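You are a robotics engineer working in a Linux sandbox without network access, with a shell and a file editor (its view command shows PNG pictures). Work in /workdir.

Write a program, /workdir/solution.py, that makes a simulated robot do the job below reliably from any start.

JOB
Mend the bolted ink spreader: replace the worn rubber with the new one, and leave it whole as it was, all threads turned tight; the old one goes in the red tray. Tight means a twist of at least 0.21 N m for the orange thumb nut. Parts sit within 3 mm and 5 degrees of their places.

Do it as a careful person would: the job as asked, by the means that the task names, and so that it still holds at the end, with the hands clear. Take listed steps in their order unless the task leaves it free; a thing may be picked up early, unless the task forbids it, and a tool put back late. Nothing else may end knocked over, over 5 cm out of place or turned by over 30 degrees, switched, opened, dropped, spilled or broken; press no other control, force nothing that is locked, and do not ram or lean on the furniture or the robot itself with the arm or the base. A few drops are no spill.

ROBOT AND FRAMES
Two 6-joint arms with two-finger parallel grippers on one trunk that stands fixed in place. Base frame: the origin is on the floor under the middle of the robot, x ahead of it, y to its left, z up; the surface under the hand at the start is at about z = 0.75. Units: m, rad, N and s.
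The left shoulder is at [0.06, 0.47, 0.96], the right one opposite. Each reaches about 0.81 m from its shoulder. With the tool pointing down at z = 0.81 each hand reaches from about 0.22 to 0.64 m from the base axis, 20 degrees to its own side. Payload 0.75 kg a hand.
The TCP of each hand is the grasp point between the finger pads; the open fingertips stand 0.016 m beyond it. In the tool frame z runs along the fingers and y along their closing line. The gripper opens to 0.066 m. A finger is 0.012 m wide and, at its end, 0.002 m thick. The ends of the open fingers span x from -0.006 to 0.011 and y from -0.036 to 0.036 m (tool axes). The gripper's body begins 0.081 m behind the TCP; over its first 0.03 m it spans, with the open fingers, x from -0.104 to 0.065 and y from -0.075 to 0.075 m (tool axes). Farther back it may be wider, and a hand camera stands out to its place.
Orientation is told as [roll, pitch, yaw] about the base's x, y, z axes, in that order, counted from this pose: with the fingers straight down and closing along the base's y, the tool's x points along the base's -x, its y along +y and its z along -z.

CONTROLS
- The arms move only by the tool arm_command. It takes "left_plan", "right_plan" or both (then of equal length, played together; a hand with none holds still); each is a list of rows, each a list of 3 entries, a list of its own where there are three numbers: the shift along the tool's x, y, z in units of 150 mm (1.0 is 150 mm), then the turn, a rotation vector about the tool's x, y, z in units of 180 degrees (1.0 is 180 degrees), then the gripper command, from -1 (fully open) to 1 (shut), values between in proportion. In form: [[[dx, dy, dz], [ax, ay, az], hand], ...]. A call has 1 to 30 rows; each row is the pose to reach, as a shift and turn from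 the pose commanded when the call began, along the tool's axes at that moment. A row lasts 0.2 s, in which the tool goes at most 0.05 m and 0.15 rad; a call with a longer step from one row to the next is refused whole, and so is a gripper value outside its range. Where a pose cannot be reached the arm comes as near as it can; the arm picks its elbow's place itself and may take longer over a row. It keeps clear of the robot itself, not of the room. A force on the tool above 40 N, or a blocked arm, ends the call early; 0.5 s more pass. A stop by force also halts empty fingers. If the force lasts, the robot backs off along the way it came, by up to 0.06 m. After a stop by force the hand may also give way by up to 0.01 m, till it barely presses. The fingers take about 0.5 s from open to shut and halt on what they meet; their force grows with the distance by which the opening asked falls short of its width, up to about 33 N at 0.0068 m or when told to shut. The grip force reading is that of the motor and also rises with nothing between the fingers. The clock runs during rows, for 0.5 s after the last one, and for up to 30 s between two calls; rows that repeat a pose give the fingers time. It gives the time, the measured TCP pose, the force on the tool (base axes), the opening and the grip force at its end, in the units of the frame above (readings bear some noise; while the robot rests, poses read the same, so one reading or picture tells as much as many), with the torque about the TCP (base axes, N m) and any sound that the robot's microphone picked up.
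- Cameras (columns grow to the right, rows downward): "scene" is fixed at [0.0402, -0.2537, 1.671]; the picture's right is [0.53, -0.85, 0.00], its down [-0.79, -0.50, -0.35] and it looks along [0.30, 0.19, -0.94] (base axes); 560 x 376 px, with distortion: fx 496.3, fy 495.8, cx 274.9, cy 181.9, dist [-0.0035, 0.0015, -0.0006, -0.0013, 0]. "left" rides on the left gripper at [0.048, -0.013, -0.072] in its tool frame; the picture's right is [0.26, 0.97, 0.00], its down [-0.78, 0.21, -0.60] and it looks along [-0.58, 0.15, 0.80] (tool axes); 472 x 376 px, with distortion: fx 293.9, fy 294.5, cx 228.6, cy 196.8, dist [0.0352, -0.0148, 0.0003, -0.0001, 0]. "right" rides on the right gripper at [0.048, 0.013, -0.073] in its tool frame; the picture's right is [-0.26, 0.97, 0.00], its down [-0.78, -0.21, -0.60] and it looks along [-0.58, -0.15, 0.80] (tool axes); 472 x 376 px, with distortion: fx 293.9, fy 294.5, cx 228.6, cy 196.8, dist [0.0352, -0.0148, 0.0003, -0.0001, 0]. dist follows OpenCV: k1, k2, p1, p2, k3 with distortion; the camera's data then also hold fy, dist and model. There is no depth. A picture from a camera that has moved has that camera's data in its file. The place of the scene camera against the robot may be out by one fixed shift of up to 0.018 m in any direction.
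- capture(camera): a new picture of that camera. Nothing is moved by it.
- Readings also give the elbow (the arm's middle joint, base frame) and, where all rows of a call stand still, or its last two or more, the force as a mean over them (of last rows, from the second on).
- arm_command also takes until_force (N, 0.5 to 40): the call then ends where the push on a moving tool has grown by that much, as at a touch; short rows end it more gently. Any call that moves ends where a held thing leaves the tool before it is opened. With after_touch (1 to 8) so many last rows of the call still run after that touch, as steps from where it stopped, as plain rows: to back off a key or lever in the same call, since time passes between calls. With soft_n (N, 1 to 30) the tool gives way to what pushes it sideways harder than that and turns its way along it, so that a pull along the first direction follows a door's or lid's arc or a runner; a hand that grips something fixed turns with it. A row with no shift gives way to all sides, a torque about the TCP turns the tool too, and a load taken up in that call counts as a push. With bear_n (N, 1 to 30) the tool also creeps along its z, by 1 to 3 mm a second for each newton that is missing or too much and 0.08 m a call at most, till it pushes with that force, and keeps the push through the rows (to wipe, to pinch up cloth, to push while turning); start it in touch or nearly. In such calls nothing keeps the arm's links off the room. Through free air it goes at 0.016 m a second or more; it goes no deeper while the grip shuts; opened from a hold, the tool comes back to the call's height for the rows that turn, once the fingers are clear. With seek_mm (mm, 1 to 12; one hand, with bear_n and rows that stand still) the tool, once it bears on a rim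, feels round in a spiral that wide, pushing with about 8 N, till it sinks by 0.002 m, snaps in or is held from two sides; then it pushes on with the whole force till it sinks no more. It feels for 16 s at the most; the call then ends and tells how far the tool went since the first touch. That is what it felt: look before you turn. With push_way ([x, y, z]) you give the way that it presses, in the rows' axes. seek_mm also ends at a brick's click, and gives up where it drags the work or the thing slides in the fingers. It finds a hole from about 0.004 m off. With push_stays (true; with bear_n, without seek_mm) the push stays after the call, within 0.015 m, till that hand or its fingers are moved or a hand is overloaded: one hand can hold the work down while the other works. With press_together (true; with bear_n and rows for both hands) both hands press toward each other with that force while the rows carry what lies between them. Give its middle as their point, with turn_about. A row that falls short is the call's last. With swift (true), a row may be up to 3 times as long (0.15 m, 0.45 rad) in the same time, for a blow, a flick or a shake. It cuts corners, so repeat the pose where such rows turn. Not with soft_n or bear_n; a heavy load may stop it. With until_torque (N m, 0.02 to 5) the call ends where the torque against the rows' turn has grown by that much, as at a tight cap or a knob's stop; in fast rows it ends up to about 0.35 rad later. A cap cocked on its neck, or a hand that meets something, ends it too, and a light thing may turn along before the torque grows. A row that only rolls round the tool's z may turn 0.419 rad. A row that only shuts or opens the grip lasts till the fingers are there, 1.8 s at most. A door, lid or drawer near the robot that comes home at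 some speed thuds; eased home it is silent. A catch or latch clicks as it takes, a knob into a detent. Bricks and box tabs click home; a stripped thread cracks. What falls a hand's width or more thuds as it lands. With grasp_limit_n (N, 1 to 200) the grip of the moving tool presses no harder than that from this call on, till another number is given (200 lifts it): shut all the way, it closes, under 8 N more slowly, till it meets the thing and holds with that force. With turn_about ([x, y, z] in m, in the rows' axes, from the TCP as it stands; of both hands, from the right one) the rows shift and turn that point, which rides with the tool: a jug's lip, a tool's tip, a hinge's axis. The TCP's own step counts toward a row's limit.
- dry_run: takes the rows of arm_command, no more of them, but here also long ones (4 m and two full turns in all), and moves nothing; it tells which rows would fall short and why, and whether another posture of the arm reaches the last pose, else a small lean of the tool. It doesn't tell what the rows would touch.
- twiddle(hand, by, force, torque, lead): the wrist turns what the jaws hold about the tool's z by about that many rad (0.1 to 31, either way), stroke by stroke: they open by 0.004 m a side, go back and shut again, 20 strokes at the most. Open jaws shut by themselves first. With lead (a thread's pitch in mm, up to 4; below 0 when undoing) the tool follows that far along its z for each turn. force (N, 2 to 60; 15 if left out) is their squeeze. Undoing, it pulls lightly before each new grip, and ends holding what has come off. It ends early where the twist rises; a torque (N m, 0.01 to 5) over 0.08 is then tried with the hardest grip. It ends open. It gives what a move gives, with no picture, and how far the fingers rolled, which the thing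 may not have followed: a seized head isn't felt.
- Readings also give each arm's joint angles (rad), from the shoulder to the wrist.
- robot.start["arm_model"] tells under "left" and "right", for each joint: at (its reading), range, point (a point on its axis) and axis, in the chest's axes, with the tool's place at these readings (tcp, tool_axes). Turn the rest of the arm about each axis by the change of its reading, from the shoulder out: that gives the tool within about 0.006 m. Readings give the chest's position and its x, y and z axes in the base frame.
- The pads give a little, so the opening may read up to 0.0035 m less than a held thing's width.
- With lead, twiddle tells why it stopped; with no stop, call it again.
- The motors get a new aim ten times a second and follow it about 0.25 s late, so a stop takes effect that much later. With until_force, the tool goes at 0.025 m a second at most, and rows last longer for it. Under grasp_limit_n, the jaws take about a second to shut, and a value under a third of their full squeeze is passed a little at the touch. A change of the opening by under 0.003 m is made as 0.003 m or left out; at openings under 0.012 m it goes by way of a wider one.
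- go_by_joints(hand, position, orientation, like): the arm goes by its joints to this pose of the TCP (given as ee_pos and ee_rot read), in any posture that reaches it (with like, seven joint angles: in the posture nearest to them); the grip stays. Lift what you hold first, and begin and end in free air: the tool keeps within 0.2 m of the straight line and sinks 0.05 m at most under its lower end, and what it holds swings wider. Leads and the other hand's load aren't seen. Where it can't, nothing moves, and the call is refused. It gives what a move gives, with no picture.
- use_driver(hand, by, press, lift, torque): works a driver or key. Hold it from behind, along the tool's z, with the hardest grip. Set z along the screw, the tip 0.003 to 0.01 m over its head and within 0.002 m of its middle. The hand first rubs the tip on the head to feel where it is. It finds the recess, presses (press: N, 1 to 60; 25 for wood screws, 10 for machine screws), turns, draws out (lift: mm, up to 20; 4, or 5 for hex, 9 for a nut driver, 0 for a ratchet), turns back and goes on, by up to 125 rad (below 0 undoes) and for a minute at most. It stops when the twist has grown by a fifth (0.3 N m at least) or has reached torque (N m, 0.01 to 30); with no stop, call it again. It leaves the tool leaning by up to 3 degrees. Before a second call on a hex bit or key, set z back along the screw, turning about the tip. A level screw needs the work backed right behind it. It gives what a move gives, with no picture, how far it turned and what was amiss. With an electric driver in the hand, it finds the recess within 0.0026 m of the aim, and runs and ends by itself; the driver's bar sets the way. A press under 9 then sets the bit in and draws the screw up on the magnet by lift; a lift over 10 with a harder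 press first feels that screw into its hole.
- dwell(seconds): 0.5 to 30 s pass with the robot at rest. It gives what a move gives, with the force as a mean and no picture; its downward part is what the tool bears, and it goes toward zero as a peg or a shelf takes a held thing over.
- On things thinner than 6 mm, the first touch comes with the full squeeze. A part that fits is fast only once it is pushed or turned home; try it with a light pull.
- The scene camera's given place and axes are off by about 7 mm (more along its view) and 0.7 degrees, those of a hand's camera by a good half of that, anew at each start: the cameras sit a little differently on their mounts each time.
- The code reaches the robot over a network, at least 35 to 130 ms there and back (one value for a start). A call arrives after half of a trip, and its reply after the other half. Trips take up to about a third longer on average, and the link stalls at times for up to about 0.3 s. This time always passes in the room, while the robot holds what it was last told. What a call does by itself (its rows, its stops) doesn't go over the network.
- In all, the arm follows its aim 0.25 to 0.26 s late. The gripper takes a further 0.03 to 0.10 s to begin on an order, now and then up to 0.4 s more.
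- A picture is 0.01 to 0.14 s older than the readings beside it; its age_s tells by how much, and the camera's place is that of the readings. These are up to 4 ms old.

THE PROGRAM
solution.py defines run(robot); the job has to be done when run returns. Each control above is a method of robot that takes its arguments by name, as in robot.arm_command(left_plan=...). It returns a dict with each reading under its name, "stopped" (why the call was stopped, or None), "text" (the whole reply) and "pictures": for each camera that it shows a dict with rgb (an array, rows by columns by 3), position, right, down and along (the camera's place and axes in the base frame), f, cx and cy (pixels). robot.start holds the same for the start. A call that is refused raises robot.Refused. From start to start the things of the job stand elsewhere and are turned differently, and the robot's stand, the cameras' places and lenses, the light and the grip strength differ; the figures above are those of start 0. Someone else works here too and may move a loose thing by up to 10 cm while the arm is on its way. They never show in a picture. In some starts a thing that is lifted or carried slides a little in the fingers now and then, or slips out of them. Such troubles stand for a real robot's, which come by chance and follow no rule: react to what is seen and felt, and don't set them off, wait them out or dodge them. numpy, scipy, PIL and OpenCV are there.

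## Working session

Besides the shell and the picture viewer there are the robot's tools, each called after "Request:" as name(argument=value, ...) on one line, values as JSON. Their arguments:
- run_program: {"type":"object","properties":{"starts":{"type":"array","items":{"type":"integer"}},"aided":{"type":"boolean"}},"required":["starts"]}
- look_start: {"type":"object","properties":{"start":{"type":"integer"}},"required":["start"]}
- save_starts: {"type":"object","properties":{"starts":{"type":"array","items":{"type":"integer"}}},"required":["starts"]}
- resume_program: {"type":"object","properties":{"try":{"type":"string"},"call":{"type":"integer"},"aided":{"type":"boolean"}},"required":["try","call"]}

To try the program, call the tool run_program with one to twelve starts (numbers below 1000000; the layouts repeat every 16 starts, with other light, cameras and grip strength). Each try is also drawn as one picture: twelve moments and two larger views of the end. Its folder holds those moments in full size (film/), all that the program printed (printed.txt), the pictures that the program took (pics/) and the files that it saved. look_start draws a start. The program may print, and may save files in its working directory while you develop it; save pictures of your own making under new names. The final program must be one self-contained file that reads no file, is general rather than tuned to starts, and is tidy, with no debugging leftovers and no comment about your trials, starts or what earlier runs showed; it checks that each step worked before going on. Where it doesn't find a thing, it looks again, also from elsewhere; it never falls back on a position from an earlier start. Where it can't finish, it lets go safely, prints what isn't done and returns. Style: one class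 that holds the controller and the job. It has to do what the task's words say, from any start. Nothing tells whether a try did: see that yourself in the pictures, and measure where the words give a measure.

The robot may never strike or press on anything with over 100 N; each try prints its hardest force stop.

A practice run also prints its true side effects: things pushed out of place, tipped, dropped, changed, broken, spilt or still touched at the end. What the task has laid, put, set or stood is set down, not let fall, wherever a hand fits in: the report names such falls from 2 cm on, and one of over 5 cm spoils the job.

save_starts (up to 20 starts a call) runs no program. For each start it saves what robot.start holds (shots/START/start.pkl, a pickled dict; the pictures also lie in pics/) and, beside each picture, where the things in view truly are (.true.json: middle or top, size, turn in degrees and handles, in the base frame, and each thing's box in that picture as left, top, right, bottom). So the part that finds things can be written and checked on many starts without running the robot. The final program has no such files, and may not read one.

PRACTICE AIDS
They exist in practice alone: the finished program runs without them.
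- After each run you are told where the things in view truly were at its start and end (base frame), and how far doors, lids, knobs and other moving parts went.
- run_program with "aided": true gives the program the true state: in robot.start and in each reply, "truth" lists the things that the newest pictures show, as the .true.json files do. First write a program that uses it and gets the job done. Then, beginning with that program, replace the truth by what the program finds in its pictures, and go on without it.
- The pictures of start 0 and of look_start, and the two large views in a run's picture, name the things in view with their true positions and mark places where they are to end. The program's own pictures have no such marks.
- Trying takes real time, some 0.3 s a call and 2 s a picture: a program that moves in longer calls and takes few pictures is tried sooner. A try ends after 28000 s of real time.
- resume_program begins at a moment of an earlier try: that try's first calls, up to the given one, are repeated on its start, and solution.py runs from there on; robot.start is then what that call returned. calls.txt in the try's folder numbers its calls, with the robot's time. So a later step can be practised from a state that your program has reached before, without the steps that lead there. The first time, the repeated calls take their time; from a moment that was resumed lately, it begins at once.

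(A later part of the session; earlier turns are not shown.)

```bash
cd /workdir; sed -n 520,1000p solution.py
```

```text
        limits=np.array(model["range"])[used],
        axes=unit(np.array(model["axis"])[used] @ chest[:3, :3].T),
        points=carry(chest, np.array(model["point"])[used]),
        rest=chest @ pose(Rotation.from_matrix(np.array(model["tool_axes"]).T).as_matrix(), model["tcp"]),
        handed=np.sign(np.dot(model["axis"][used[-1]], model["tool_axes"][2])),
        base=inverse(BENCH), offsets=np.zeros(6), grip=-1.0, fingers=None, mount=None, view=None,
        held=None, hold=None, goal=None, misses=0)


def forward(arm, joints, base=np.eye(4)):
    """The tool's pose at these joint angles, and its Jacobian."""
    frame, axes, points = base, [], []
    for axis, point, angle in zip(arm.axes, arm.points, joints - arm.at):
        axes.append(frame[:3, :3] @ axis)
        points.append(frame[:3, :3] @ point + frame[:3, 3])
        rotation = turn(axis * angle)
        frame = frame @ pose(rotation, point - rotation @ point)
    frame = frame @ arm.rest
    return frame, np.vstack([np.cross(axes, frame[:3, 3] - np.array(points)).T, np.array(axes).T])


def true_forward(arm, joints):
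    """As forward, in the spreader's frame and with the offsets of the joints' readings allowed for."""
    return forward(arm, joints + arm.offsets, arm.base)


def base_gap(start, end):
    """Shift and turn from one pose to another, along the room's axes."""
    return np.r_[end[:3, 3] - start[:3, 3], turn_vector(end[:3, :3] @ start[:3, :3].T)]


def solve_joints(arm, target, joints):
    """Joint readings near the given ones that put the tool at the target; None if there are none."""
    joints = joints.copy()
    for _ in range(40):
        frame, jacobian = true_forward(arm, joints)
        error = base_gap(frame, target)
        if length(error) < 2e-5:
            return joints
        step = np.linalg.solve(jacobian.T @ jacobian + 1e-5 * np.eye(6), jacobian.T @ error)
        joints += step * min(1.0, 0.4 / np.abs(step).max())
        joints[2] = max(joints[2], arm.limits[2, 0])
    return None


def wrapped(angle):
    return (angle + np.pi) % (2 * np.pi) - np.pi


def hand_pose(x, y, z, yaw):
    """The tool pointing straight down."""
    return shift(x, y, z) @ spin(z=yaw) @ DOWNWARD


def levelled(frame, height=0.0):
    return shift(*frame[:2, 3], height) @ spin(z=heading(frame))


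def shoulder_span(arm, point):
    """How far a point lies from the arm's shoulder."""
    return length(point - carry(arm.base, arm.points[1]))


def within_reach(arm, target):
    """Whether a pose of the tool is reached with some room to spare in every joint."""
    if shoulder_span(arm, carry(target, (0, 0, -0.2))) > 0.61:
        return False
    joints = solve_joints(arm, target, np.array([0.6, 0.4, 1.6, 0.0, 1.2, 0.0]))
    if joints is None:
        return False
    joints[5] = wrapped(joints[5])
    spare = np.minimum(joints - arm.limits[:, 0], arm.limits[:, 1] - joints)
    return bool(np.all(spare > [0.1, 0.06, 0.45, 0.1, 0.1, 0.15]))


def over_bench(arm, target):
    """Whether a pose is over the middle of the bench, and not cramped against the robot."""
    x, y, _ = carry(inverse(arm.base), target[:3, 3])
    return abs(target[1, 3]) < 0.42 and abs(y) < 0.48 and x > 0.23 and length((x, y) - arm.points[1, :2]) > 0.23


def leaflet_overlap(target):
    """How far the hand would reach into the room kept for the leaflet that leans behind the jig."""
    body = [(-104, 0, -81), (65, 0, -81), (0, 75, -81), (0, -75, -81), (-70, 55, -81), (-70, -55, -81),
            (50, 55, -81), (50, -55, -81), (0, 40, 16), (0, -40, 16)]
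    x, y, z = carry(target, np.array(body) * MM).T
    return max(0.0, np.minimum(x - 0.095 - 0.36 * z, 0.24 - np.abs(y + 0.03)).max())


def calibrate(arm, sightings):
    """Fit joint offsets, camera mount and base to sightings of the spreader; returns the worst misfit."""
    first = true_forward(arm, sightings[0].joints)[0] @ arm.mount @ sightings[0].place
    play = np.linalg.inv(firm(0.3 * MM, 0.002))
    roots = [np.linalg.cholesky(np.linalg.inv(np.linalg.inv(fit.firmness) + play)).T for fit in sightings]
    finger_root = np.linalg.cholesky(arm.fingers.firmness).T
    table = arm.base[2, 3] + TABLE

    def misfit(guess):
        mount, thing = inverse(nudged(arm.fingers.place, guess[6:12])), nudged(first, guess[12:])
        parts = [root @ gap(fit.place, inverse(forward(arm, fit.joints + guess[:6], arm.base)[0] @ mount) @ thing)
                 for fit, root in zip(sightings, roots)]
        return np.concatenate(parts + [guess[:6] / [0.02, 0.02, 0.02, 0.05, 0.05, 0.05], finger_root @ guess[6:12],
                                       thing[2, :2] / 0.002, [(thing[2, 3] - table) / (4 * MM)]])

    result = least_squares(misfit, np.r_[arm.offsets, np.zeros(12)], x_scale=0.01, loss="soft_l1", f_scale=2.0)
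    thing = nudged(first, result.x[12:])
    arm.offsets, arm.mount = result.x[:6], inverse(nudged(arm.fingers.place, result.x[6:12]))
    arm.base = inverse(levelled(thing, thing[2, 3])) @ arm.base
    return np.abs(result.fun).max()


# ---------------------------------------------------------------- the job

CLEAR = 0.068                                                 # height that passes over everything at the jig
CLOSE = np.array([6 * MM, 6 * MM, 5 * MM, 0.02, 0.02, 0.05])  # doubts about a thing's pose
NEAR = np.array([0.012, 0.012, 0.012, 0.12, 0.1, 0.12])
LOOSE = np.array([0.015, 0.015, 0.02, 0.25, 0.3, 0.12])
LEVEL = np.array([1, 1, 4 * MM, 0.02, 0.02, 1])
UPRIGHT = np.array([1, 1, 1, 1, 0.02, 1])
IN_JIG = np.array([5 * MM, 5 * MM, 2 * MM, 0.012, 0.012, 0.04])
SEATED = np.array([3.5 * MM, 3.5 * MM, 3 * MM, 0.045, 0.09, 0.045])
BENCH_FRONT = -0.17
BENCH_SPOTS = [(0.0, 0.0), (0.0, 0.25), (0.0, -0.25), (0.0, 0.45), (0.0, -0.45)]
SWING = 2.75                                                  # the wrist's roll to either side in a stroke
PITCH = 1 * MM
SNUG, TIGHT = 0.1, 0.4                                        # torque readings, N m; they include the wrist's friction


class Trouble(Exception):
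    """A step did not work."""


class SpreaderRepair:
    """Arm control, perception and the job. Poses are in the spreader's frame: x away from the robot, z up."""

    def __init__(self, robot):
        self.robot = robot
        self.readings = dict(robot.start)
        self.arms = {side: make_arm(robot.start, side) for side in ("left", "right")}
        self.main = self.working = None
        self.spreader = make_thing("spreader", spreader_shape(3), solids=JIG_SOLIDS + OFF_BENCH)
        self.handle = make_thing("handle", None, (40, 140, 16), 6, 52)
        self.tray = make_thing("red tray", tray_shape(), solids=TRAY_SOLIDS)
        self.nut = make_thing("thumb nut", nut_shape(), (27, 27, 16), 3, 44, (3, 6, 8, 100, 100, 400))
        self.bar = make_thing("clamp bar", slab_shape(24, 10, [0], STEEL, np.pi), (24, 140, 10), opening=40)
        self.bar_on_edge = make_thing("clamp bar", slab_shape(10, 24, [], STEEL, np.pi), (10, 140, 24), 17.5, 24,
                                      (2, 4, 2, 25, 20, 30))
        self.worn, self.new = (make_thing(name, slab_shape(46, 9, [11], tint, 2 * np.pi), (46, 140, 9), opening=62)
                               for name, tint in (("worn rubber", OCHRE), ("new rubber", GREEN)))
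        self.tray.most_doubt, self.bar_on_edge.most_doubt, self.bar_on_edge.well_seen = LEVEL, UPRIGHT, 0.9

    # ------------------------------------------------------------ readings

    def call(self, control, **arguments):
        reply = getattr(self.robot, control)(**arguments)
        self.readings.update(reply)
        return reply

    def reading(self, arm, name):
        return np.array(self.readings[f"{arm.side}_{name}"], float)

    def width(self, arm):
        return float(self.reading(arm, "grip_width"))

    def read_pose(self, arm):
        axes = Rotation.from_euler("xyz", self.reading(arm, "ee_rot")).as_matrix()
        return pose(axes @ DOWNWARD[:3, :3], self.reading(arm, "ee_pos"))

    def joints(self, arm):
        """The joint readings, sharpened by the pose reading."""
        joints = self.reading(arm, "joint angles")[arm.used]
        frame, jacobian = forward(arm, joints)
        weights = 1 / np.repeat([0.2 * MM, 0.6 * MM], 3)
        matrix = np.vstack([jacobian * weights[:, None], np.eye(6) / (0.6 * MM)])
        error = np.r_[base_gap(frame, self.read_pose(arm)) * weights, np.zeros(6)]
        return joints + np.linalg.lstsq(matrix, error, rcond=None)[0]

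    def tool(self, arm):
        return true_forward(arm, self.joints(arm))[0]

    def twist(self, arm):
        """The torque against tightening."""
        return float(self.reading(arm, "torque")[2])

    def wrist(self, arm):
        """The wrist's roll about the tool's z."""
        return arm.handed * self.joints(arm)[5]

    # ------------------------------------------------------------ motion

    def command(self, arm, steps, **options):
        """Play steps (shift and turn along the tool's axes) from the pose last commanded."""
        rows = [[(step[:3] / 0.15).tolist(), (step[3:] / np.pi).tolist(), arm.grip] for step in steps]
        stopped = self.call("arm_command", **{f"{arm.side}_plan": rows}, **options)["stopped"]
        if stopped and "until_torque" not in options:
            raise Trouble(f"the {arm.side} arm was stopped: {stopped}")
        return stopped

    def path_to(self, arm, target, stride):
        """Joint readings along a straight line to the target, the wrist turning the way that it can."""
        joints, start = self.joints(arm), self.tool(arm)
        end = solve_joints(arm, target, joints)
        if end is None:
            raise Trouble(f"a place is out of the {arm.side} arm's reach")
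        roll = arm.handed * (wrapped(end[5]) - joints[5])
        way = base_gap(start, target @ spin(z=-roll))
        count = int(max(1, np.ceil(length(way[:3]) / stride), np.ceil((length(way[3:]) + abs(roll)) / 0.12)))
        path = []
        for part in np.arange(1, count + 1) / count:
            between = pose(turn(part * way[3:]) @ start[:3, :3], start[:3, 3] + part * way[:3]) @ spin(z=part * roll)
            joints = solve_joints(arm, between, joints)
            if joints is None:
                raise Trouble(f"a path leaves the {arm.side} arm's reach")
            path.append(joints)
        return path

    def follow(self, arm, path):
        """Lead the joints through a path, each a dead band ahead of where it is to be, then ease off."""
        last = self.joints(arm)
        origin, aims = forward(arm, last)[0], []
        reach = length((forward(arm, path[-1])[0][:3, 3] - arm.points[1])[:2])
        slack = (RAMP_SLACK if len(path) > 2 else STEP_SLACK) + reach * REACH_SLACK
        for joints in path:
            aims.append(joints + slack * np.clip((joints - last) * len(path) / (1.5 * MM), -1, 1))
            last = joints
        aims += [aims[-1], aims[-1], path[-1]]
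        self.command(arm, [gap(origin, forward(arm, aim)[0]) for aim in aims])

    def move(self, arm, target, stride=0.03):
        for _ in range(5):
            path = self.path_to(arm, target, stride)
            self.follow(arm, path[:24])
            if len(path) <= 24:
                return

    def settle(self, arm, target, aside=0.6 * MM, height=1.2 * MM, tries=6):
        """Inch onto a target, leaving small errors to the light joints; gives up if something is in the way."""
        scale, pressed = np.array([aside, aside, height, 0.012, 0.012, 0.007]), 0.0
        for attempt in range(tries):
            joints = self.joints(arm)
            frame, jacobian = true_forward(arm, joints)
            error = base_gap(frame, target) / scale
            pressed += error[2] * height
            if length(error[:2]) < 1 and np.abs(error[2:]).max() < 1 or attempt and pressed < -0.012:
                return
            matrix = np.vstack([jacobian / scale[:, None], np.diag([1, 2, 1, 0.5, 0.5, 0.3]) / 0.03])
            step = np.linalg.lstsq(matrix, np.r_[error, np.zeros(6)], rcond=None)[0]
            self.follow(arm, [joints + 0.8 * step * min(1.0, 0.03 / np.abs(step).max())])

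    def creep(self, arm, target, way):
        """Go along a way to the target in short steps that mend sideways errors; stops where it is blocked."""
        left = count = int(max(1, round(length(way) / (3.5 * MM))))
        halts, lagging = 4 * (way[2] < 0), False
        while left:
            joints = self.joints(arm)
            frame, jacobian = true_forward(arm, joints)
            step = 0.6 * base_gap(frame, shift(*-way * left / count) @ target)
            lagged, lagging = lagging, step[2] < -0.6 * 5.5 * MM
            if lagged and lagging:
                return
            if lagging:
                step[2] = -2 * MM
            elif halts and count - left < 3 and length(step[:2]) > 0.6 * 1.1 * MM:
                step[2], halts = max(step[2], 0), halts - 1
            else:
                step[:3], left = step[:3] + way / count, left - 1
            self.follow(arm, [joints + np.linalg.solve(jacobian, step)])

    def roll(self, arm, angle, pace=0.41, **options):
        """Turn the wrist alone."""
        count = max(1, int(np.ceil(abs(angle) / pace)))
        return self.command(arm, [np.r_[np.zeros(5), angle * (i + 1) / count] for i in range(count)], **options)

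    def open_to(self, arm, width):
        arm.held, arm.grip = None, float(np.clip(1 - 2 * width / 0.066, -1, 1))
        self.command(arm, [np.zeros(6)] * 3)

    def shut(self, arm, force=200):
        arm.grip = 1.0
        self.command(arm, [np.zeros(6)] * 3, grasp_limit_n=force)

    def raised(self, arm, target, height=CLEAR):
        """The target, lifted as far as needed for the fingertips and their load to be at this height."""
        points = np.array([(0, 0.033, 0.016), (0, -0.033, 0.016)])
        if arm.held:
            points = np.vstack([points, carry(arm.hold, arm.held.corners)])
        return shift(z=max(0.0, height - carry(target, points)[:, 2].min())) @ target

    def draw_off(self, arm):
        """If the held part is on the posts, draw it up off them.

        The hand bears a little away from the robot: a handle dragged up that way falls back into its jig.
        """
        x, y, z = (inverse(self.spreader.frame) @ self.tool(arm) @ arm.hold)[:3, 3]
        if abs(x + 5 * MM) < 0.012 and abs(y) < 8 * MM and z < STUD_TOP:
            way = self.spreader.frame[:3, 2] * (STUD_TOP + 2 * MM - z)
            self.creep(arm, shift(*way) @ shift(x=1 * MM) @ self.tool(arm), way)

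    def rise(self, arm):
        """Go straight up till the hand and its load clear the bench."""
        if arm.held:
            self.draw_off(arm)
        target = self.raised(arm, self.tool(arm))
        for _ in range(3):
            if target[2, 3] - self.tool(arm)[2, 3] > 4 * MM:
                self.move(arm, shift(z=2 * MM) @ target, 8 * MM if arm.held else 0.015)

    def travel(self, arm, target):
        """Go over the top of things to above the target, the other arm out of the way."""
        if self.working is not arm:
            self.park(self.other(arm))
            self.working = arm
        self.rise(arm)
        self.move(arm, self.raised(arm, target))

    def other(self, arm):
        return self.arms["right" if arm.side == "left" else "left"]

    def park(self, arm):
        sign = 1 if arm.side == "left" else -1
        self.rise(arm)
        self.move(arm, arm.base @ hand_pose(0.3, 0.44 * sign, TABLE + 0.24, -0.5 * sign), 0.04)

    # ------------------------------------------------------------ looking

    def view_of(self, arm, picture):
        """A hand camera's picture, with the camera's true place and the fingers masked out."""
        view = make_view(picture)
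        if arm.fingers is None or arm.fingers.match < 0.85 and not arm.held:
            given, shape = inverse(view.camera) @ self.read_pose(arm), finger_shape(self.width(arm))
            guesses = search(view, shape, [shift(z=depth * MM) @ given for depth in (-6, 0, 6)], 40, 5)
            fit = max((refine(view, shape, guess, given, firm(4 * MM, 0.005)) for guess in guesses),
                      key=lambda found: found.match)
            if arm.fingers is None or fit.match > arm.fingers.match:
                arm.fingers, arm.mount = fit, inverse(fit.place)
        view.joints, view.camera, arm.view = self.joints(arm), self.tool(arm) @ arm.mount, view
        for body in finger_bodies(self.width(arm)):
            cover(view, carry(inverse(arm.mount), body))
        return view

    def look(self, arm):
        """Take a picture; what the hand holds is measured in it and then masked out."""
        view = self.view_of(arm, self.call("capture", camera=arm.side)["pictures"][arm.side])
        if arm.held:
            shape = arm.held.shape
            if arm.held is self.worn or arm.held is self.new:
                shape = squeezed(shape, self.width(arm) + 0.6 * MM)
            view.held = fit_near(view, shape, self.tool(arm) @ arm.hold, arm.held.sway)
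            if view.held:
                arm.hold = arm.mount @ view.held.place
            cover(view, carry(inverse(arm.mount) @ arm.hold, arm.held.corners))
        return view

    def sight(self, thing, view, doubt, around=None):
        """Find a thing in a view: where it was, or else anywhere round a spot."""
        fits, most = [], thing.most_doubt
        if thing is self.tray:
            view = silhouettes(view, RED)
        if thing.frame is not None:
            fits.append(fit_near(view, thing.shape, thing.frame, np.minimum(doubt, most))
                        or doubt[0] > CLOSE[0] and fit_near(view, thing.shape, thing.frame, CLOSE))
        if around is not None and not any(fit and fit.match > 0.85 for fit in fits):
            heights = (0.0,) if thing is self.spreader or thing is self.tray else (0.008, 0.035)
            fits += [fit_wide(view, thing.shape, shift(*around, height), np.minimum(LOOSE, most)) for height in heights]
        fit = best_of(fit for fit in fits if fit and self.may_lie_at(thing, fit.frame))
        if fit:
            thing.frame, thing.sure = levelled(fit.frame) if thing is self.tray else fit.frame, True
        return fit

    def may_lie_at(self, thing, frame):
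        """Whether a place is on the bench, and not among the leaflet's drawings behind the jig."""
        x, y, z = frame[:3, 3]
        drawn = thing is not self.spreader and x > 0.11 and abs(y + 0.03) < 0.2
        return -0.04 < z < 0.07 and x > BENCH_FRONT + thing.shape.radius / 2 and not drawn

    def best_view(self, arm, marks, choices, used):
        """Of (cost, pose) choices, a reachable one that shows the marks and differs from those used."""
        here = self.tool(arm)

        def cost(choice):
            price, target = choice
            seen = in_open_view(arm.view, project(arm.view, carry(inverse(target @ arm.mount), marks))).mean()
            alike = sum(np.exp(-length(gap(other, target) / ([0.08] * 3 + [0.9] * 3)) ** 2) for other in used)
            return (price - 6 * seen + 4 * alike + 100 * leaflet_overlap(target)
                    + 0.1 * length(gap(here, target)[3:]))

        return next((target for _, target in sorted(choices, key=cost)
                     if leaflet_overlap(target) < 0.01 and over_bench(arm, target) and within_reach(arm, target)), None)

    def viewpoint(self, arm, marks, height, used):
        """A pose for the empty hand to look at these marks from."""
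        choices = [(8 * (abs(back - 0.02) + rise),
                    shift(*marks.mean(0)) @ hand_pose(0, 0, height + rise, yaw) @ shift(x=back))
                   for yaw in np.arange(24) * np.pi / 12 for back in (0.0, 0.03, 0.07, 0.12, 0.16, 0.2)
                   for rise in (0.0, 0.03, 0.06)]
        return self.best_view(arm, marks, choices, used)

    def look_round(self, thing, spot, used):
        """Look for a thing round a spot, with the nearer hand that can; returns the share of it that is seen."""
        marks = np.r_[spot, 0.015] + patch((-80, 0, 80), (-80, 0, 80), 0) * MM
        for arm in sorted(self.arms.values(), key=lambda arm: shoulder_span(arm, marks[4])):
            target = self.viewpoint(arm, marks, 0.13, used)
            if target is not None:
                used.append(target)
                self.travel(arm, target)
                fit = self.sight(thing, self.look(arm), LOOSE, spot)
                return fit.share if fit else 0.0
        return 0.0

    def seek(self, thing):
        """Look for a thing where it was, then round about, then all over the bench; a glimpse gets a second look."""
        spots = BENCH_SPOTS + [(-0.1, y) for y in (0.0, 0.15, -0.15, 0.3, -0.3)]
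        if thing.frame is not None:
            steps = [(0, 0), (0, 0), (0, 0.11), (0, -0.11), (-0.09, 0), (0.09, 0)]
            spots = [thing.frame[:2, 3] + step for step in steps] + spots
        used = []
        for spot in spots:
            share = self.look_round(thing, spot, used)
            if 0 < share < thing.well_seen:
                share = self.look_round(thing, thing.frame[:2, 3], used)
            thing.sure = share >= thing.well_seen
            if thing.sure:
                break
        return thing.sure

    def locate(self, thing):
        if not (thing.sure or self.seek(thing)):
            raise Trouble(f"the {thing.name} is nowhere to be seen")

    def survey(self):
        """Rough places of the spreader, the tray and the new rubber, from the first pictures."""
        pictures = self.robot.start["pictures"]
        views = [self.view_of(arm, pictures[side]) for side, arm in self.arms.items()] + [make_view(pictures["scene"])]
        views[2].camera = inverse(BENCH) @ views[2].camera
        reds = [silhouettes(view, RED) for view in views]
        for thing, height, sources in ((self.spreader, 0.0, views), (self.tray, 0.0, reds), (self.new, 0.012, views)):
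            fits = (fit_wide(view, thing.shape, shift(x + 0.05, y, height), LOOSE)
                    for x, y in BENCH_SPOTS[:3] for view in sources)
            good = (fit.frame for fit in fits if fit and fit.match > 0.82 and fit.share > thing.well_seen)
            thing.frame = next(good, None)
        self.spreader.sure = self.spreader.frame is not None

    def take_bearings(self, arm):
        """Look at the spreader from several sides and fit the arm's model to what is seen."""
        used, sightings = [], []
        for _ in range(7):
            target = self.viewpoint(arm, carry(self.spreader.frame, self.spreader.shape.marks), 0.085, used)
            if target is None:
                break
            used.append(target)
            self.travel(arm, target)
            fit = self.sight(self.spreader, self.look(arm), LOOSE, self.spreader.frame[:2, 3])
            if fit and fit.match > 0.75:
                sightings.append(fit)
                before = arm.base
                misfit = calibrate(arm, sightings)
                self.spreader.frame, used = np.eye(4), [arm.base @ inverse(before) @ target for target in used]
                if len(sightings) >= 3 and misfit < 6:
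                    return
                if misfit >= 6:
                    sightings.pop(0)
        self.spreader.sure = False
        raise Trouble(f"the {arm.side} hand gets no good view of the spreader")

    def find_bearings(self):
        """Make the spreader the origin for both arms; the one nearer to it does most of the work."""
        self.locate(self.spreader)
        origin = inverse(levelled(self.spreader.frame))
        for thing in (self.spreader, self.tray, self.new):
            if thing.frame is not None:
                thing.frame = origin @ (levelled(thing.frame) if thing is self.tray else thing.frame)
        for arm in self.arms.values():
            arm.base = origin @ arm.base
        self.main, helper = sorted(self.arms.values(), key=lambda arm: shoulder_span(arm, np.zeros(3)))
        self.take_bearings(helper)
        self.take_bearings(self.main)
        self.set_out()

    # ------------------------------------------------------------ handling

    def crowding(self, part, points):
```

```bash
cd /workdir; sed -n 1000,1452p solution.py
```

```text
    def crowding(self, part, points):
        """How many millimetres these points reach into the things round a part."""
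        things = (self.spreader, self.tray, self.nut, self.bar, self.worn, self.new)
        return max(intrusion(points, thing) for thing in things if thing is not part and thing.frame is not None) / MM

    def grips(self, part, frame):
        """Ways to hold a part that lies at a frame, as (cost, the tool's pose in the part's frame)."""
        symmetry, alongs, back = (8, [0.0], 0.0) if part is self.nut else (2, np.arange(-4, 5) * 0.01, 3 * MM)
        ways = [(abs(along) / 0.02 + abs(lean) / 0.15,
                 turned @ shift(y=along, z=part.tips + 5 * MM * abs(lean)) @ spin(x=lean)
                 @ hand_pose(0, 0, 0.016, np.pi / 2) @ shift(x=-back))
                for turned in turns_of(np.eye(4), symmetry) for along in alongs for lean in np.arange(-3, 4) * 0.12]
        sweep = finger_sweep(part)
        return [(price + self.crowding(part, carry(frame @ grip, sweep)), grip) for price, grip in ways]

    def drag(self, part, way):
        """Press the shut fingertips on a part and draw it along a level way."""
        top = part.frame @ shift(z=part.shape.top)
        choices = [(arm, levelled(top, top[2, 3] + 2 * MM) @ hand_pose(0, 0, 0.016, yaw) @ shift(x=-4 * MM))
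                   for arm in (self.working, self.other(self.working)) for yaw in (np.pi / 2, -np.pi / 2)]
        arm, target = min(choices, key=lambda choice: (not within_reach(*choice), leaflet_overlap(choice[1])))
        part.sure = False
        self.travel(arm, target)
        self.shut(arm)
        self.move(arm, target, 0.01)
        self.settle(arm, target, 1.5 * MM, 2 * MM, tries=4)
        slide = gap(target, shift(*way) @ target)
        self.command(arm, [slide * max(0, row) / 12 for row in range(-10, 13)], bear_n=4)
        self.rise(arm)
        self.open_to(arm, 0.066)

    def make_room(self, part):
        """If a part lies so near something that the fingers have no room, drag it clear; returns whether it did."""
        def cost(way):
            frame = shift(*way) @ part.frame
            return (min(price for price, _ in self.grips(part, frame))
                    + self.crowding(part, carry(frame, part.shape.spots * [1, 1, 0.5])))

        ways = np.array([(0.025, 0, 0), (-0.025, 0, 0), (0, 0.04, 0), (0, -0.04, 0)]) @ levelled(part.frame)[:3, :3].T
        way = min(ways, key=cost)
        helps = part.frame[2, 3] < 0.02 and cost(way) < cost(np.zeros(3)) - 2
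        if helps:
            self.drag(part, way)
        return helps

    def plan(self, part, goal):
        """The handiest arm and grip to take a part to a goal in one go; None if there is none."""
        choices = []
        for price, grip in self.grips(part, part.frame):
            start = part.frame @ grip
            price += sum(3 * np.exp(-length(gap(other, start) / ([0.015] * 3 + [0.5] * 3)) ** 2)
                         for _, other in part.failed)
            for place in goal.places:
                end = goal.base.frame @ place @ grip
                overlap = max(leaflet_overlap(start), leaflet_overlap(end))
                turning = 0.1 * length(gap(start, end)[3:])
                choices += [(price + 100 * overlap + turning + 0.3 * (arm is not self.working)
                             + 0.5 * sum(side == arm.side for side, _ in part.failed)
                             + 0.05 * length(gap(self.tool(arm), start)[3:])
                             + 10 * max(0.0, shoulder_span(arm, end[:3, 3]) - 0.55), arm, grip, place)
                            for arm in self.arms.values() if overlap < 0.035]
        for price, arm, grip, place in sorted(choices, key=lambda choice: choice[0]):
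            poses = [frame @ grip for frame in (part.frame, goal.base.frame @ place)]
            if price <= goal.limit + 3 * len(part.failed) and all(
                    within_reach(arm, shift(z=rise) @ target) for target in poses for rise in (0, 0.1 - target[2, 3])):
                return arm, grip
        return None

    def holds(self, arm, part):
        return abs(self.width(arm) + 1.5 * MM - part.width) < 3.5 * MM

    def pick(self, arm, part, grip):
        """Look at a part from close above, grip it, lift it and measure how it lies in the hand."""
        expected, part.sure = part.frame, False
        self.travel(arm, shift(z=0.045) @ expected @ grip @ shift(x=0.01))
        if not self.sight(part, self.look(arm), NEAR, expected[:2, 3]):
            raise Trouble(f"the {part.name} is not where it was")
        twins = turns_of(part.frame, round(2 * np.pi / part.shape.headings))
        part.frame = min(twins, key=lambda twin: length(gap(expected, twin)))
        if length((part.frame - expected)[:3, 3]) > 0.02 or length(gap(expected, part.frame)[3:]) > 0.4:
            raise Trouble(f"the {part.name} has moved")
        target, part.sure = part.frame @ grip, False
        part.failed.append((arm.side, target))
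        self.open_to(arm, part.opening)
        above = target @ shift(z=-0.014)
        self.move(arm, above, 0.015)
        self.settle(arm, above, 2 * MM, 2 * MM)
        if gap(above, self.tool(arm))[2] < -6 * MM:
            raise Trouble(f"something is in the way to the {part.name}")
        self.move(arm, target, 7 * MM)
        self.settle(arm, target, 1 * MM, 1 * MM, tries=5)
        if not self.sight(part, self.look(arm), CLOSE):
            raise Trouble(f"the {part.name} is not between the fingers")
        part.sure = False
        if gap(part.frame @ grip, self.tool(arm))[2] < -4 * MM:
            raise Trouble(f"the fingers do not get down beside the {part.name}")
        self.shut(arm, 15 if part is self.nut else 200)
        if not self.holds(arm, part):
            raise Trouble(f"the {part.name} was not gripped")
        self.take(arm, part)
        self.rise(arm)
        self.check_hold(arm)
        part.failed.pop()

    def take(self, arm, part):
        """Note how a part that has just been gripped lies in the hand."""
        arm.held, arm.hold, arm.misses = part, inverse(self.tool(arm)) @ part.frame, 0
        arm.hold[1, 3] = 0.0

    def check_hold(self, arm):
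        view = self.look(arm)
        if not (self.holds(arm, arm.held) and view.held):
            raise Trouble(f"the {arm.held.name} is not well in the hand")
        return view

    def handiest(self, arm, goal):
        """The place of a goal that the hand reaches best, as it holds the part."""
        def cost(place):
            target = goal.base.frame @ place @ inverse(arm.hold)
            return (10 * (not within_reach(arm, target)) + 100 * leaflet_overlap(target)
                    + 0.1 * length(gap(self.tool(arm), target)[3:]))

        return min(goal.places, key=cost)

    def face_goal(self, arm, base, place):
        """Bring the held part beside its place on a base, and measure both in one picture."""
        used = []
        for attempt in range(4):
            over = self.raised(arm, base.frame @ place @ inverse(arm.hold))
            if base.shape is None:
                self.travel(arm, over)
                self.check_hold(arm)
                return
            choices = [(10 * length((x, y, z)), shift(x, y, z) @ over) for z in (0, 0.03, 0.06)
                       for x in np.arange(-4, 5) * 0.015 for y in np.arange(-3, 4) * 0.02]
            target = self.best_view(arm, carry(base.frame, base.shape.marks), choices, used)
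            if target is None:
                break
            used.append(target)
            self.travel(arm, target)
            expected, view = base.frame[:2, 3], self.check_hold(arm)
            if base is self.spreader:
                seen = self.sight(base, view, NEAR if attempt > 1 else IN_JIG)
            else:
                seen = self.sight(base, view, NEAR, expected if attempt else None)
            if seen and length(base.frame[:2, 3] - expected) < 0.02:
                return
        base.sure = base is self.spreader
        raise Trouble(f"the {base.name} is not seen")

    def lay(self, arm, frame):
        """Lower the held part to a frame; returns whether it got there."""
        target = frame @ inverse(arm.hold)
        self.travel(arm, target)
        self.move(arm, shift(z=0.012) @ target, 0.015)
        self.settle(arm, shift(z=0.012) @ target, 2 * MM, 2 * MM, tries=2)
        self.move(arm, shift(z=-1.5 * MM) @ target, 4 * MM)
        return length((self.tool(arm) - target)[:3, 3]) < 0.01

    def thread_on(self, arm, frame):
        """Lower the held part over the posts to a frame; returns whether it got there."""
        target, upward = frame @ inverse(arm.hold), frame[:3, 2]
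        rise = STUD_TOP + 3.5 * MM - frame[2, 3]
        above = shift(*upward * rise) @ target
        self.move(arm, shift(z=6 * MM) @ above, 0.015)
        self.move(arm, above, 0.015)
        self.settle(arm, above, 0.5 * MM, tries=8)
        self.creep(arm, shift(z=-1.5 * MM) @ target, -upward * (rise + 1.5 * MM))
        return self.tool(arm)[2, 3] - target[2, 3] < (3 if arm.held is self.nut else 7) * MM

    def let_go(self, arm):
        part = arm.held
        part.frame = self.tool(arm) @ arm.hold
        self.open_to(arm, part.opening)
        self.rise(arm)

    def set_down(self, arm):
        """Lay the held part at its resting place, by feel alone."""
        rest = arm.held.rest
        self.lay(arm, rest.base.frame @ self.handiest(arm, rest))
        self.let_go(arm)

    def put(self, arm, goal):
        """Put the held part at a goal and see where it has come to lie."""
        part, place = arm.held, self.handiest(arm, goal)
        self.face_goal(arm, goal.base, place)
        lower = self.thread_on if goal.base is self.spreader else self.lay
        if not lower(arm, goal.base.frame @ place):
            raise Trouble(f"the {part.name} does not get down to its place on the {goal.base.name}")
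        self.let_go(arm)
        self.sight(part, self.look(arm), NEAR)
        goal.base.sure = goal.base is not self.tray

    def lies_at(self, part, goal):
        """Whether a part lies at a goal; it is looked for first if that is in doubt."""
        self.locate(part)
        self.locate(goal.base)
        return any(np.all(np.abs(gap(goal.base.frame @ place, part.frame)) < goal.leeway) for place in goal.places)

    def bring(self, part, goal):
        """Take a part to a goal, by way of its resting place if no hand reaches both ends."""
        for _ in range(4):
            arm = self.working
            if not arm.held:
                if self.lies_at(part, goal):
                    return
                if self.make_room(part):
                    continue
                leg, found = goal, self.plan(part, goal)
                if not found:
                    leg, found = part.rest, self.plan(part, part.rest)
                if not found:
                    part.sure = False
                    raise Trouble(f"the {part.name} is out of reach")
                if leg.base is self.spreader:
                    self.prepare_for(part)
                arm, grip = found
                arm.goal = leg
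                self.pick(arm, part, grip)
            self.put(arm, arm.goal)
        if not self.lies_at(part, goal):
            raise Trouble(f"the {part.name} does not stay in its place")

    def bring_bar(self, goal):
        """Take the bar to a goal. If a fall has left it on its edge, it is first tipped over at its resting place."""
        bar, upright = self.bar, self.bar_on_edge
        if not (self.working.held or bar.sure or self.seek(bar)):
            bar.frame, upright.frame, upright.sure = None, shift(0.024, 0, 0.025), False
            self.bring(upright, upright.rest)
            self.drag(upright, (0.016, 0, 0))
            bar.frame = upright.frame
        self.bring(bar, goal)

    def recover(self, arm):
        """After a mishap: lift the hand clear; open it if it is empty, set down a load that keeps failing."""
        self.command(arm, [np.zeros(6)] * 3)
        if arm.held and self.width(arm) > 6 * MM:
            arm.misses += 1
            if arm.misses >= 3:
                self.set_down(arm)
        else:
            if arm.held:
                arm.held.frame = levelled(self.tool(arm) @ arm.hold, 0.01)
            self.open_to(arm, min(0.066, max(0.04, self.width(arm) + 0.012)))
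        self.rise(arm)

    # ------------------------------------------------------------ the nut

    def nut_pose(self, arm, underside):
        """The tool round the nut on the stud, with the wrist rolled as it is."""
        height = self.spreader.frame[2, 3] + underside + self.nut.tips + 0.016
        return hand_pose(*self.nut.frame[:2, 3], height, heading(self.tool(arm)) + np.pi)

    def see_nut(self, arm):
        """Look at the nut on the stud from close above; returns the height of its underside."""
        self.open_to(arm, self.nut.opening)
        self.travel(arm, shift(z=0.025) @ self.nut_pose(arm, NUT_HOME))
        self.nut.sure = False
        if not (self.sight(self.nut, self.look(arm), NEAR) and self.lies_at(self.nut, self.nut_seat)):
            raise Trouble("the thumb nut is not seen on the stud")
        return self.nut.frame[2, 3] - self.spreader.frame[2, 3]

    def grip_nut(self, arm, underside, wrist, force):
        """Wind the open hand back round the nut and grip it."""
        self.nut.sure = False
        self.open_to(arm, 0.04)
        self.roll(arm, wrist - self.wrist(arm))
        target = self.nut_pose(arm, underside)
        if length(gap(self.tool(arm), target)[:3]) > 6 * MM:
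            self.move(arm, target, 7 * MM)
        self.settle(arm, target, 1.0 * MM, 1.5 * MM, tries=4)
        self.shut(arm, force)
        if not self.holds(arm, self.nut):
            raise Trouble("the thumb nut is not between the fingers")

    def nut_comes_off(self, arm):
        """Lift the gripped nut a little; if the spreader comes up with it, put it down again."""
        start, spreader = self.tool(arm), self.spreader.frame
        self.nut.frame = start @ inverse(hand_pose(0, 0, self.nut.tips + 0.016, np.pi / 2))
        self.take(arm, self.nut)
        self.draw_off(arm)
        seen = self.sight(self.spreader, self.check_hold(arm), NEAR)
        free = not seen or seen.frame[2, 3] - spreader[2, 3] < 3 * MM
        self.spreader.frame = spreader
        if not free:
            self.creep(arm, start, start[:3, 3] - self.tool(arm)[:3, 3])
            self.open_to(arm, 0.04)
        return free

    def unscrew(self, arm):
        """Turn the nut off the stud; ends holding it."""
        underside = max(NUT_HOME, self.see_nut(arm) - 1.5 * MM)
        for stroke in range(12):
            self.grip_nut(arm, min(underside, NUT_FREE), SWING, 15 if stroke else 200)
            self.roll(arm, -2 * SWING)
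            underside += PITCH * SWING / np.pi
            if underside > NUT_FREE + 0.5 * PITCH and self.nut_comes_off(arm):
                return
        raise Trouble("the thumb nut does not come off")

    def run_down(self, arm):
        """Turn the nut down with a light grip till it is snug, slowly toward the end."""
        underside = self.see_nut(arm)
        for stroke in range(10):
            self.grip_nut(arm, max(underside, NUT_HOME), -SWING, 15)
            if not stroke:
                self.move(arm, shift(z=-1.5 * MM) @ self.tool(arm))
            pace = 0.41 if underside > NUT_HOME + 2 * PITCH else 0.2
            if self.roll(arm, 2 * SWING, pace, until_torque=SNUG) or self.twist(arm) > SNUG:
                return
            underside -= PITCH * SWING / np.pi
        raise Trouble("the thumb nut does not take its thread")

    def tighten(self, arm):
        """Turn the snug nut on in small steps, with the full grip, till it reads tight."""
        if self.see_nut(arm) > NUT_HOME + 2.5 * MM:
            raise Trouble("the thumb nut binds before it is down")
        self.grip_nut(arm, NUT_HOME, min(self.wrist(arm), 0.5), 200)
        twists = [0.0]
        for _ in range(28):
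            self.roll(arm, 0.07 if twists[-1] < 0.75 * TIGHT else 0.035)
            twists.append(self.twist(arm))
            if np.mean(twists[-2:]) > TIGHT:
                return
        raise Trouble("the thumb nut does not get tight")

    def take_nut_off(self):
        if not self.working.held and self.lies_at(self.nut, self.nut_seat):
            self.spreader.shape, self.main.goal = spreader_shape(2), self.nut.rest
            self.unscrew(self.main)
        self.bring(self.nut, self.nut.rest)

    def put_nut_on(self):
        self.bring(self.nut, self.nut_seat)
        self.run_down(self.working)
        self.tighten(self.working)
        self.see_nut(self.working)

    # ------------------------------------------------------------ the handle

    def reseat(self, arm):
        """Slide the handle, which has ridden up on the jig's blocks, back till it drops between them."""
        frame, middle = self.spreader.frame, np.array([0.031, 0, 0.013])
        self.handle.frame = frame @ shift(0.056, 0, 0.025)
        ways = sorted(self.grips(self.handle, self.handle.frame), key=lambda way: way[0])
        grips = [self.handle.frame @ grip for _, grip in ways]
        grip = next((grip for grip in grips if within_reach(arm, self.raised(arm, grip))), None)
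        if grip is None:
            raise Trouble("the handle is out of reach")
        self.open_to(arm, self.handle.opening)
        self.travel(arm, grip)
        self.settle(arm, self.raised(arm, grip), 1 * MM, 3 * MM)
        self.move(arm, grip, 7 * MM)
        self.shut(arm, 10)
        off = (carry(frame, middle) - middle) * [1, 1, 0]
        back = shift(*middle - 1.5 * MM * unit(off)) @ spin(z=-heading(frame)) @ shift(*-middle - off)
        self.move(arm, back @ grip, 1.5 * MM)
        self.open_to(arm, self.handle.opening)
        self.rise(arm)

    def inspect(self, layers):
        """See that the spreader, with this many parts on it, sits in its jig."""
        arm, used, self.spreader.shape = self.main, [], spreader_shape(layers)
        for _ in range(4):
            target = self.viewpoint(arm, carry(self.spreader.frame, self.spreader.shape.marks), 0.085, used)
            if target is None:
                break
            used.append(target)
            self.travel(arm, target)
            if self.sight(self.spreader, self.look(arm), NEAR):
                if np.all(np.abs(gap(shift(z=NUT_HOME), self.spreader.frame @ shift(z=NUT_HOME))) < SEATED):
                    self.spreader.frame = levelled(self.spreader.frame @ shift(z=NUT_HOME))
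                    return
                if len(used) > 1:
                    self.reseat(arm)
        raise Trouble("the spreader is not seen sitting in its jig")

    def prepare_for(self, part):
        """Inspect the spreader before a part goes on, unless that part lies astray on it and hides it."""
        layers = (self.new, self.bar, self.nut).index(part)
        self.spreader.shape = spreader_shape(layers)
        if length(part.frame[:2, 3]) > 0.08:
            self.inspect(layers)

    # ------------------------------------------------------------ the whole

    def set_out(self):
        """Where the parts are, where they are to go, and where they rest meanwhile, in front of the jig."""
        side = 1 if self.main.side == "left" else -1
        bench = SimpleNamespace(name="bench", shape=None, frame=np.eye(4), sure=True)
        self.nut.rest = make_goal(bench, turns_of(shift(-0.1, 0.075 * side), 8), (20, 20, 6, 200, 200, 500))
        self.bar.rest = make_goal(bench, turns_of(shift(-0.1, -0.025 * side), 2), (15, 15, 6, 100, 150, 200))
        self.bar_on_edge.rest = self.bar.rest
        self.worn.rest = self.new.rest = make_goal(self.bar, turns_of(shift(z=0.01), 2), np.zeros(6))
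        self.in_tray = make_goal(self.tray, turns_of(shift(z=0.004) @ spin(z=np.pi / 2), 2), (33, 22, 6, 70, 120, 500))
        self.rubber_seat = make_goal(self.spreader, [shift(-0.011, 0, 0.025)], (2.5, 2.5, 2.5, 30, 60, 35), 2.5)
        self.bar_seat = make_goal(self.spreader, turns_of(shift(z=0.034), 2), (2.5, 2.5, 2.5, 30, 80, 35))
        self.nut_seat = make_goal(self.spreader, turns_of(shift(z=NUT_FREE), 8), (3, 3, 8, 100, 100, 500))
        self.worn.frame, self.bar.frame = self.rubber_seat.places[0], self.bar_seat.places[0]
        self.nut.frame = shift(z=NUT_HOME)
        self.worn.sure = self.bar.sure = self.nut.sure = True

    def steps(self):
        return [("look over the bench", self.survey),
                ("find the spreader", self.find_bearings),
                ("take the thumb nut off", self.take_nut_off),
                ("check the spreader", lambda: self.inspect(2)),
                ("take the clamp bar off", lambda: self.bring_bar(self.bar.rest)),
                ("check the spreader", lambda: self.inspect(1)),
                ("lay the worn rubber in the red tray", lambda: self.bring(self.worn, self.in_tray)),
                ("put the new rubber on", lambda: self.bring(self.new, self.rubber_seat)),
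                ("put the clamp bar on", lambda: self.bring_bar(self.bar_seat)),
                ("screw the thumb nut on tight", self.put_nut_on),
                ("check the whole spreader", lambda: self.inspect(3))]

    def persist(self, step):
        """Do a step, beginning it anew after each mishap; returns whether it got done."""
        for attempt in range(12):
            try:
                if attempt and self.working:
                    self.recover(self.working)
                step()
                return True
            except (Trouble, self.robot.Refused) as error:
                self.note(error)
        return False

    def note(self, error):
        print("Mishap:", error)

    def stand_back(self):
        """Set down what is still held and take the hand away."""
        arm = self.working
        if arm is None:
            return
        if arm.held:
            self.set_down(arm)
        self.open_to(arm, max(0.04, self.width(arm)))
        self.park(arm)

    def mend(self):
        steps = self.steps()
        while steps and self.persist(steps[0][1]):
            steps.pop(0)
        self.persist(self.stand_back)
        if steps:
            print("Not done:", "; ".join(words for words, _ in steps))
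        else:
            print("The spreader is mended and the worn rubber lies in the red tray.")


def run(robot):
    SpreaderRepair(robot).mend()
```

```bash
cd /workdir; cp solution.py bak/final_033.py; rm -rf bak/ctx9a_dev; mkdir bak/ctx9a_dev; cp dev/{p1_geo,p2_vis,p3_shapes,p5_things,p4_kin,c1_arm,c2_look,c3_hand,c4_job,z_run}.py bak/ctx9a_dev/
```

```text
(no output)
```

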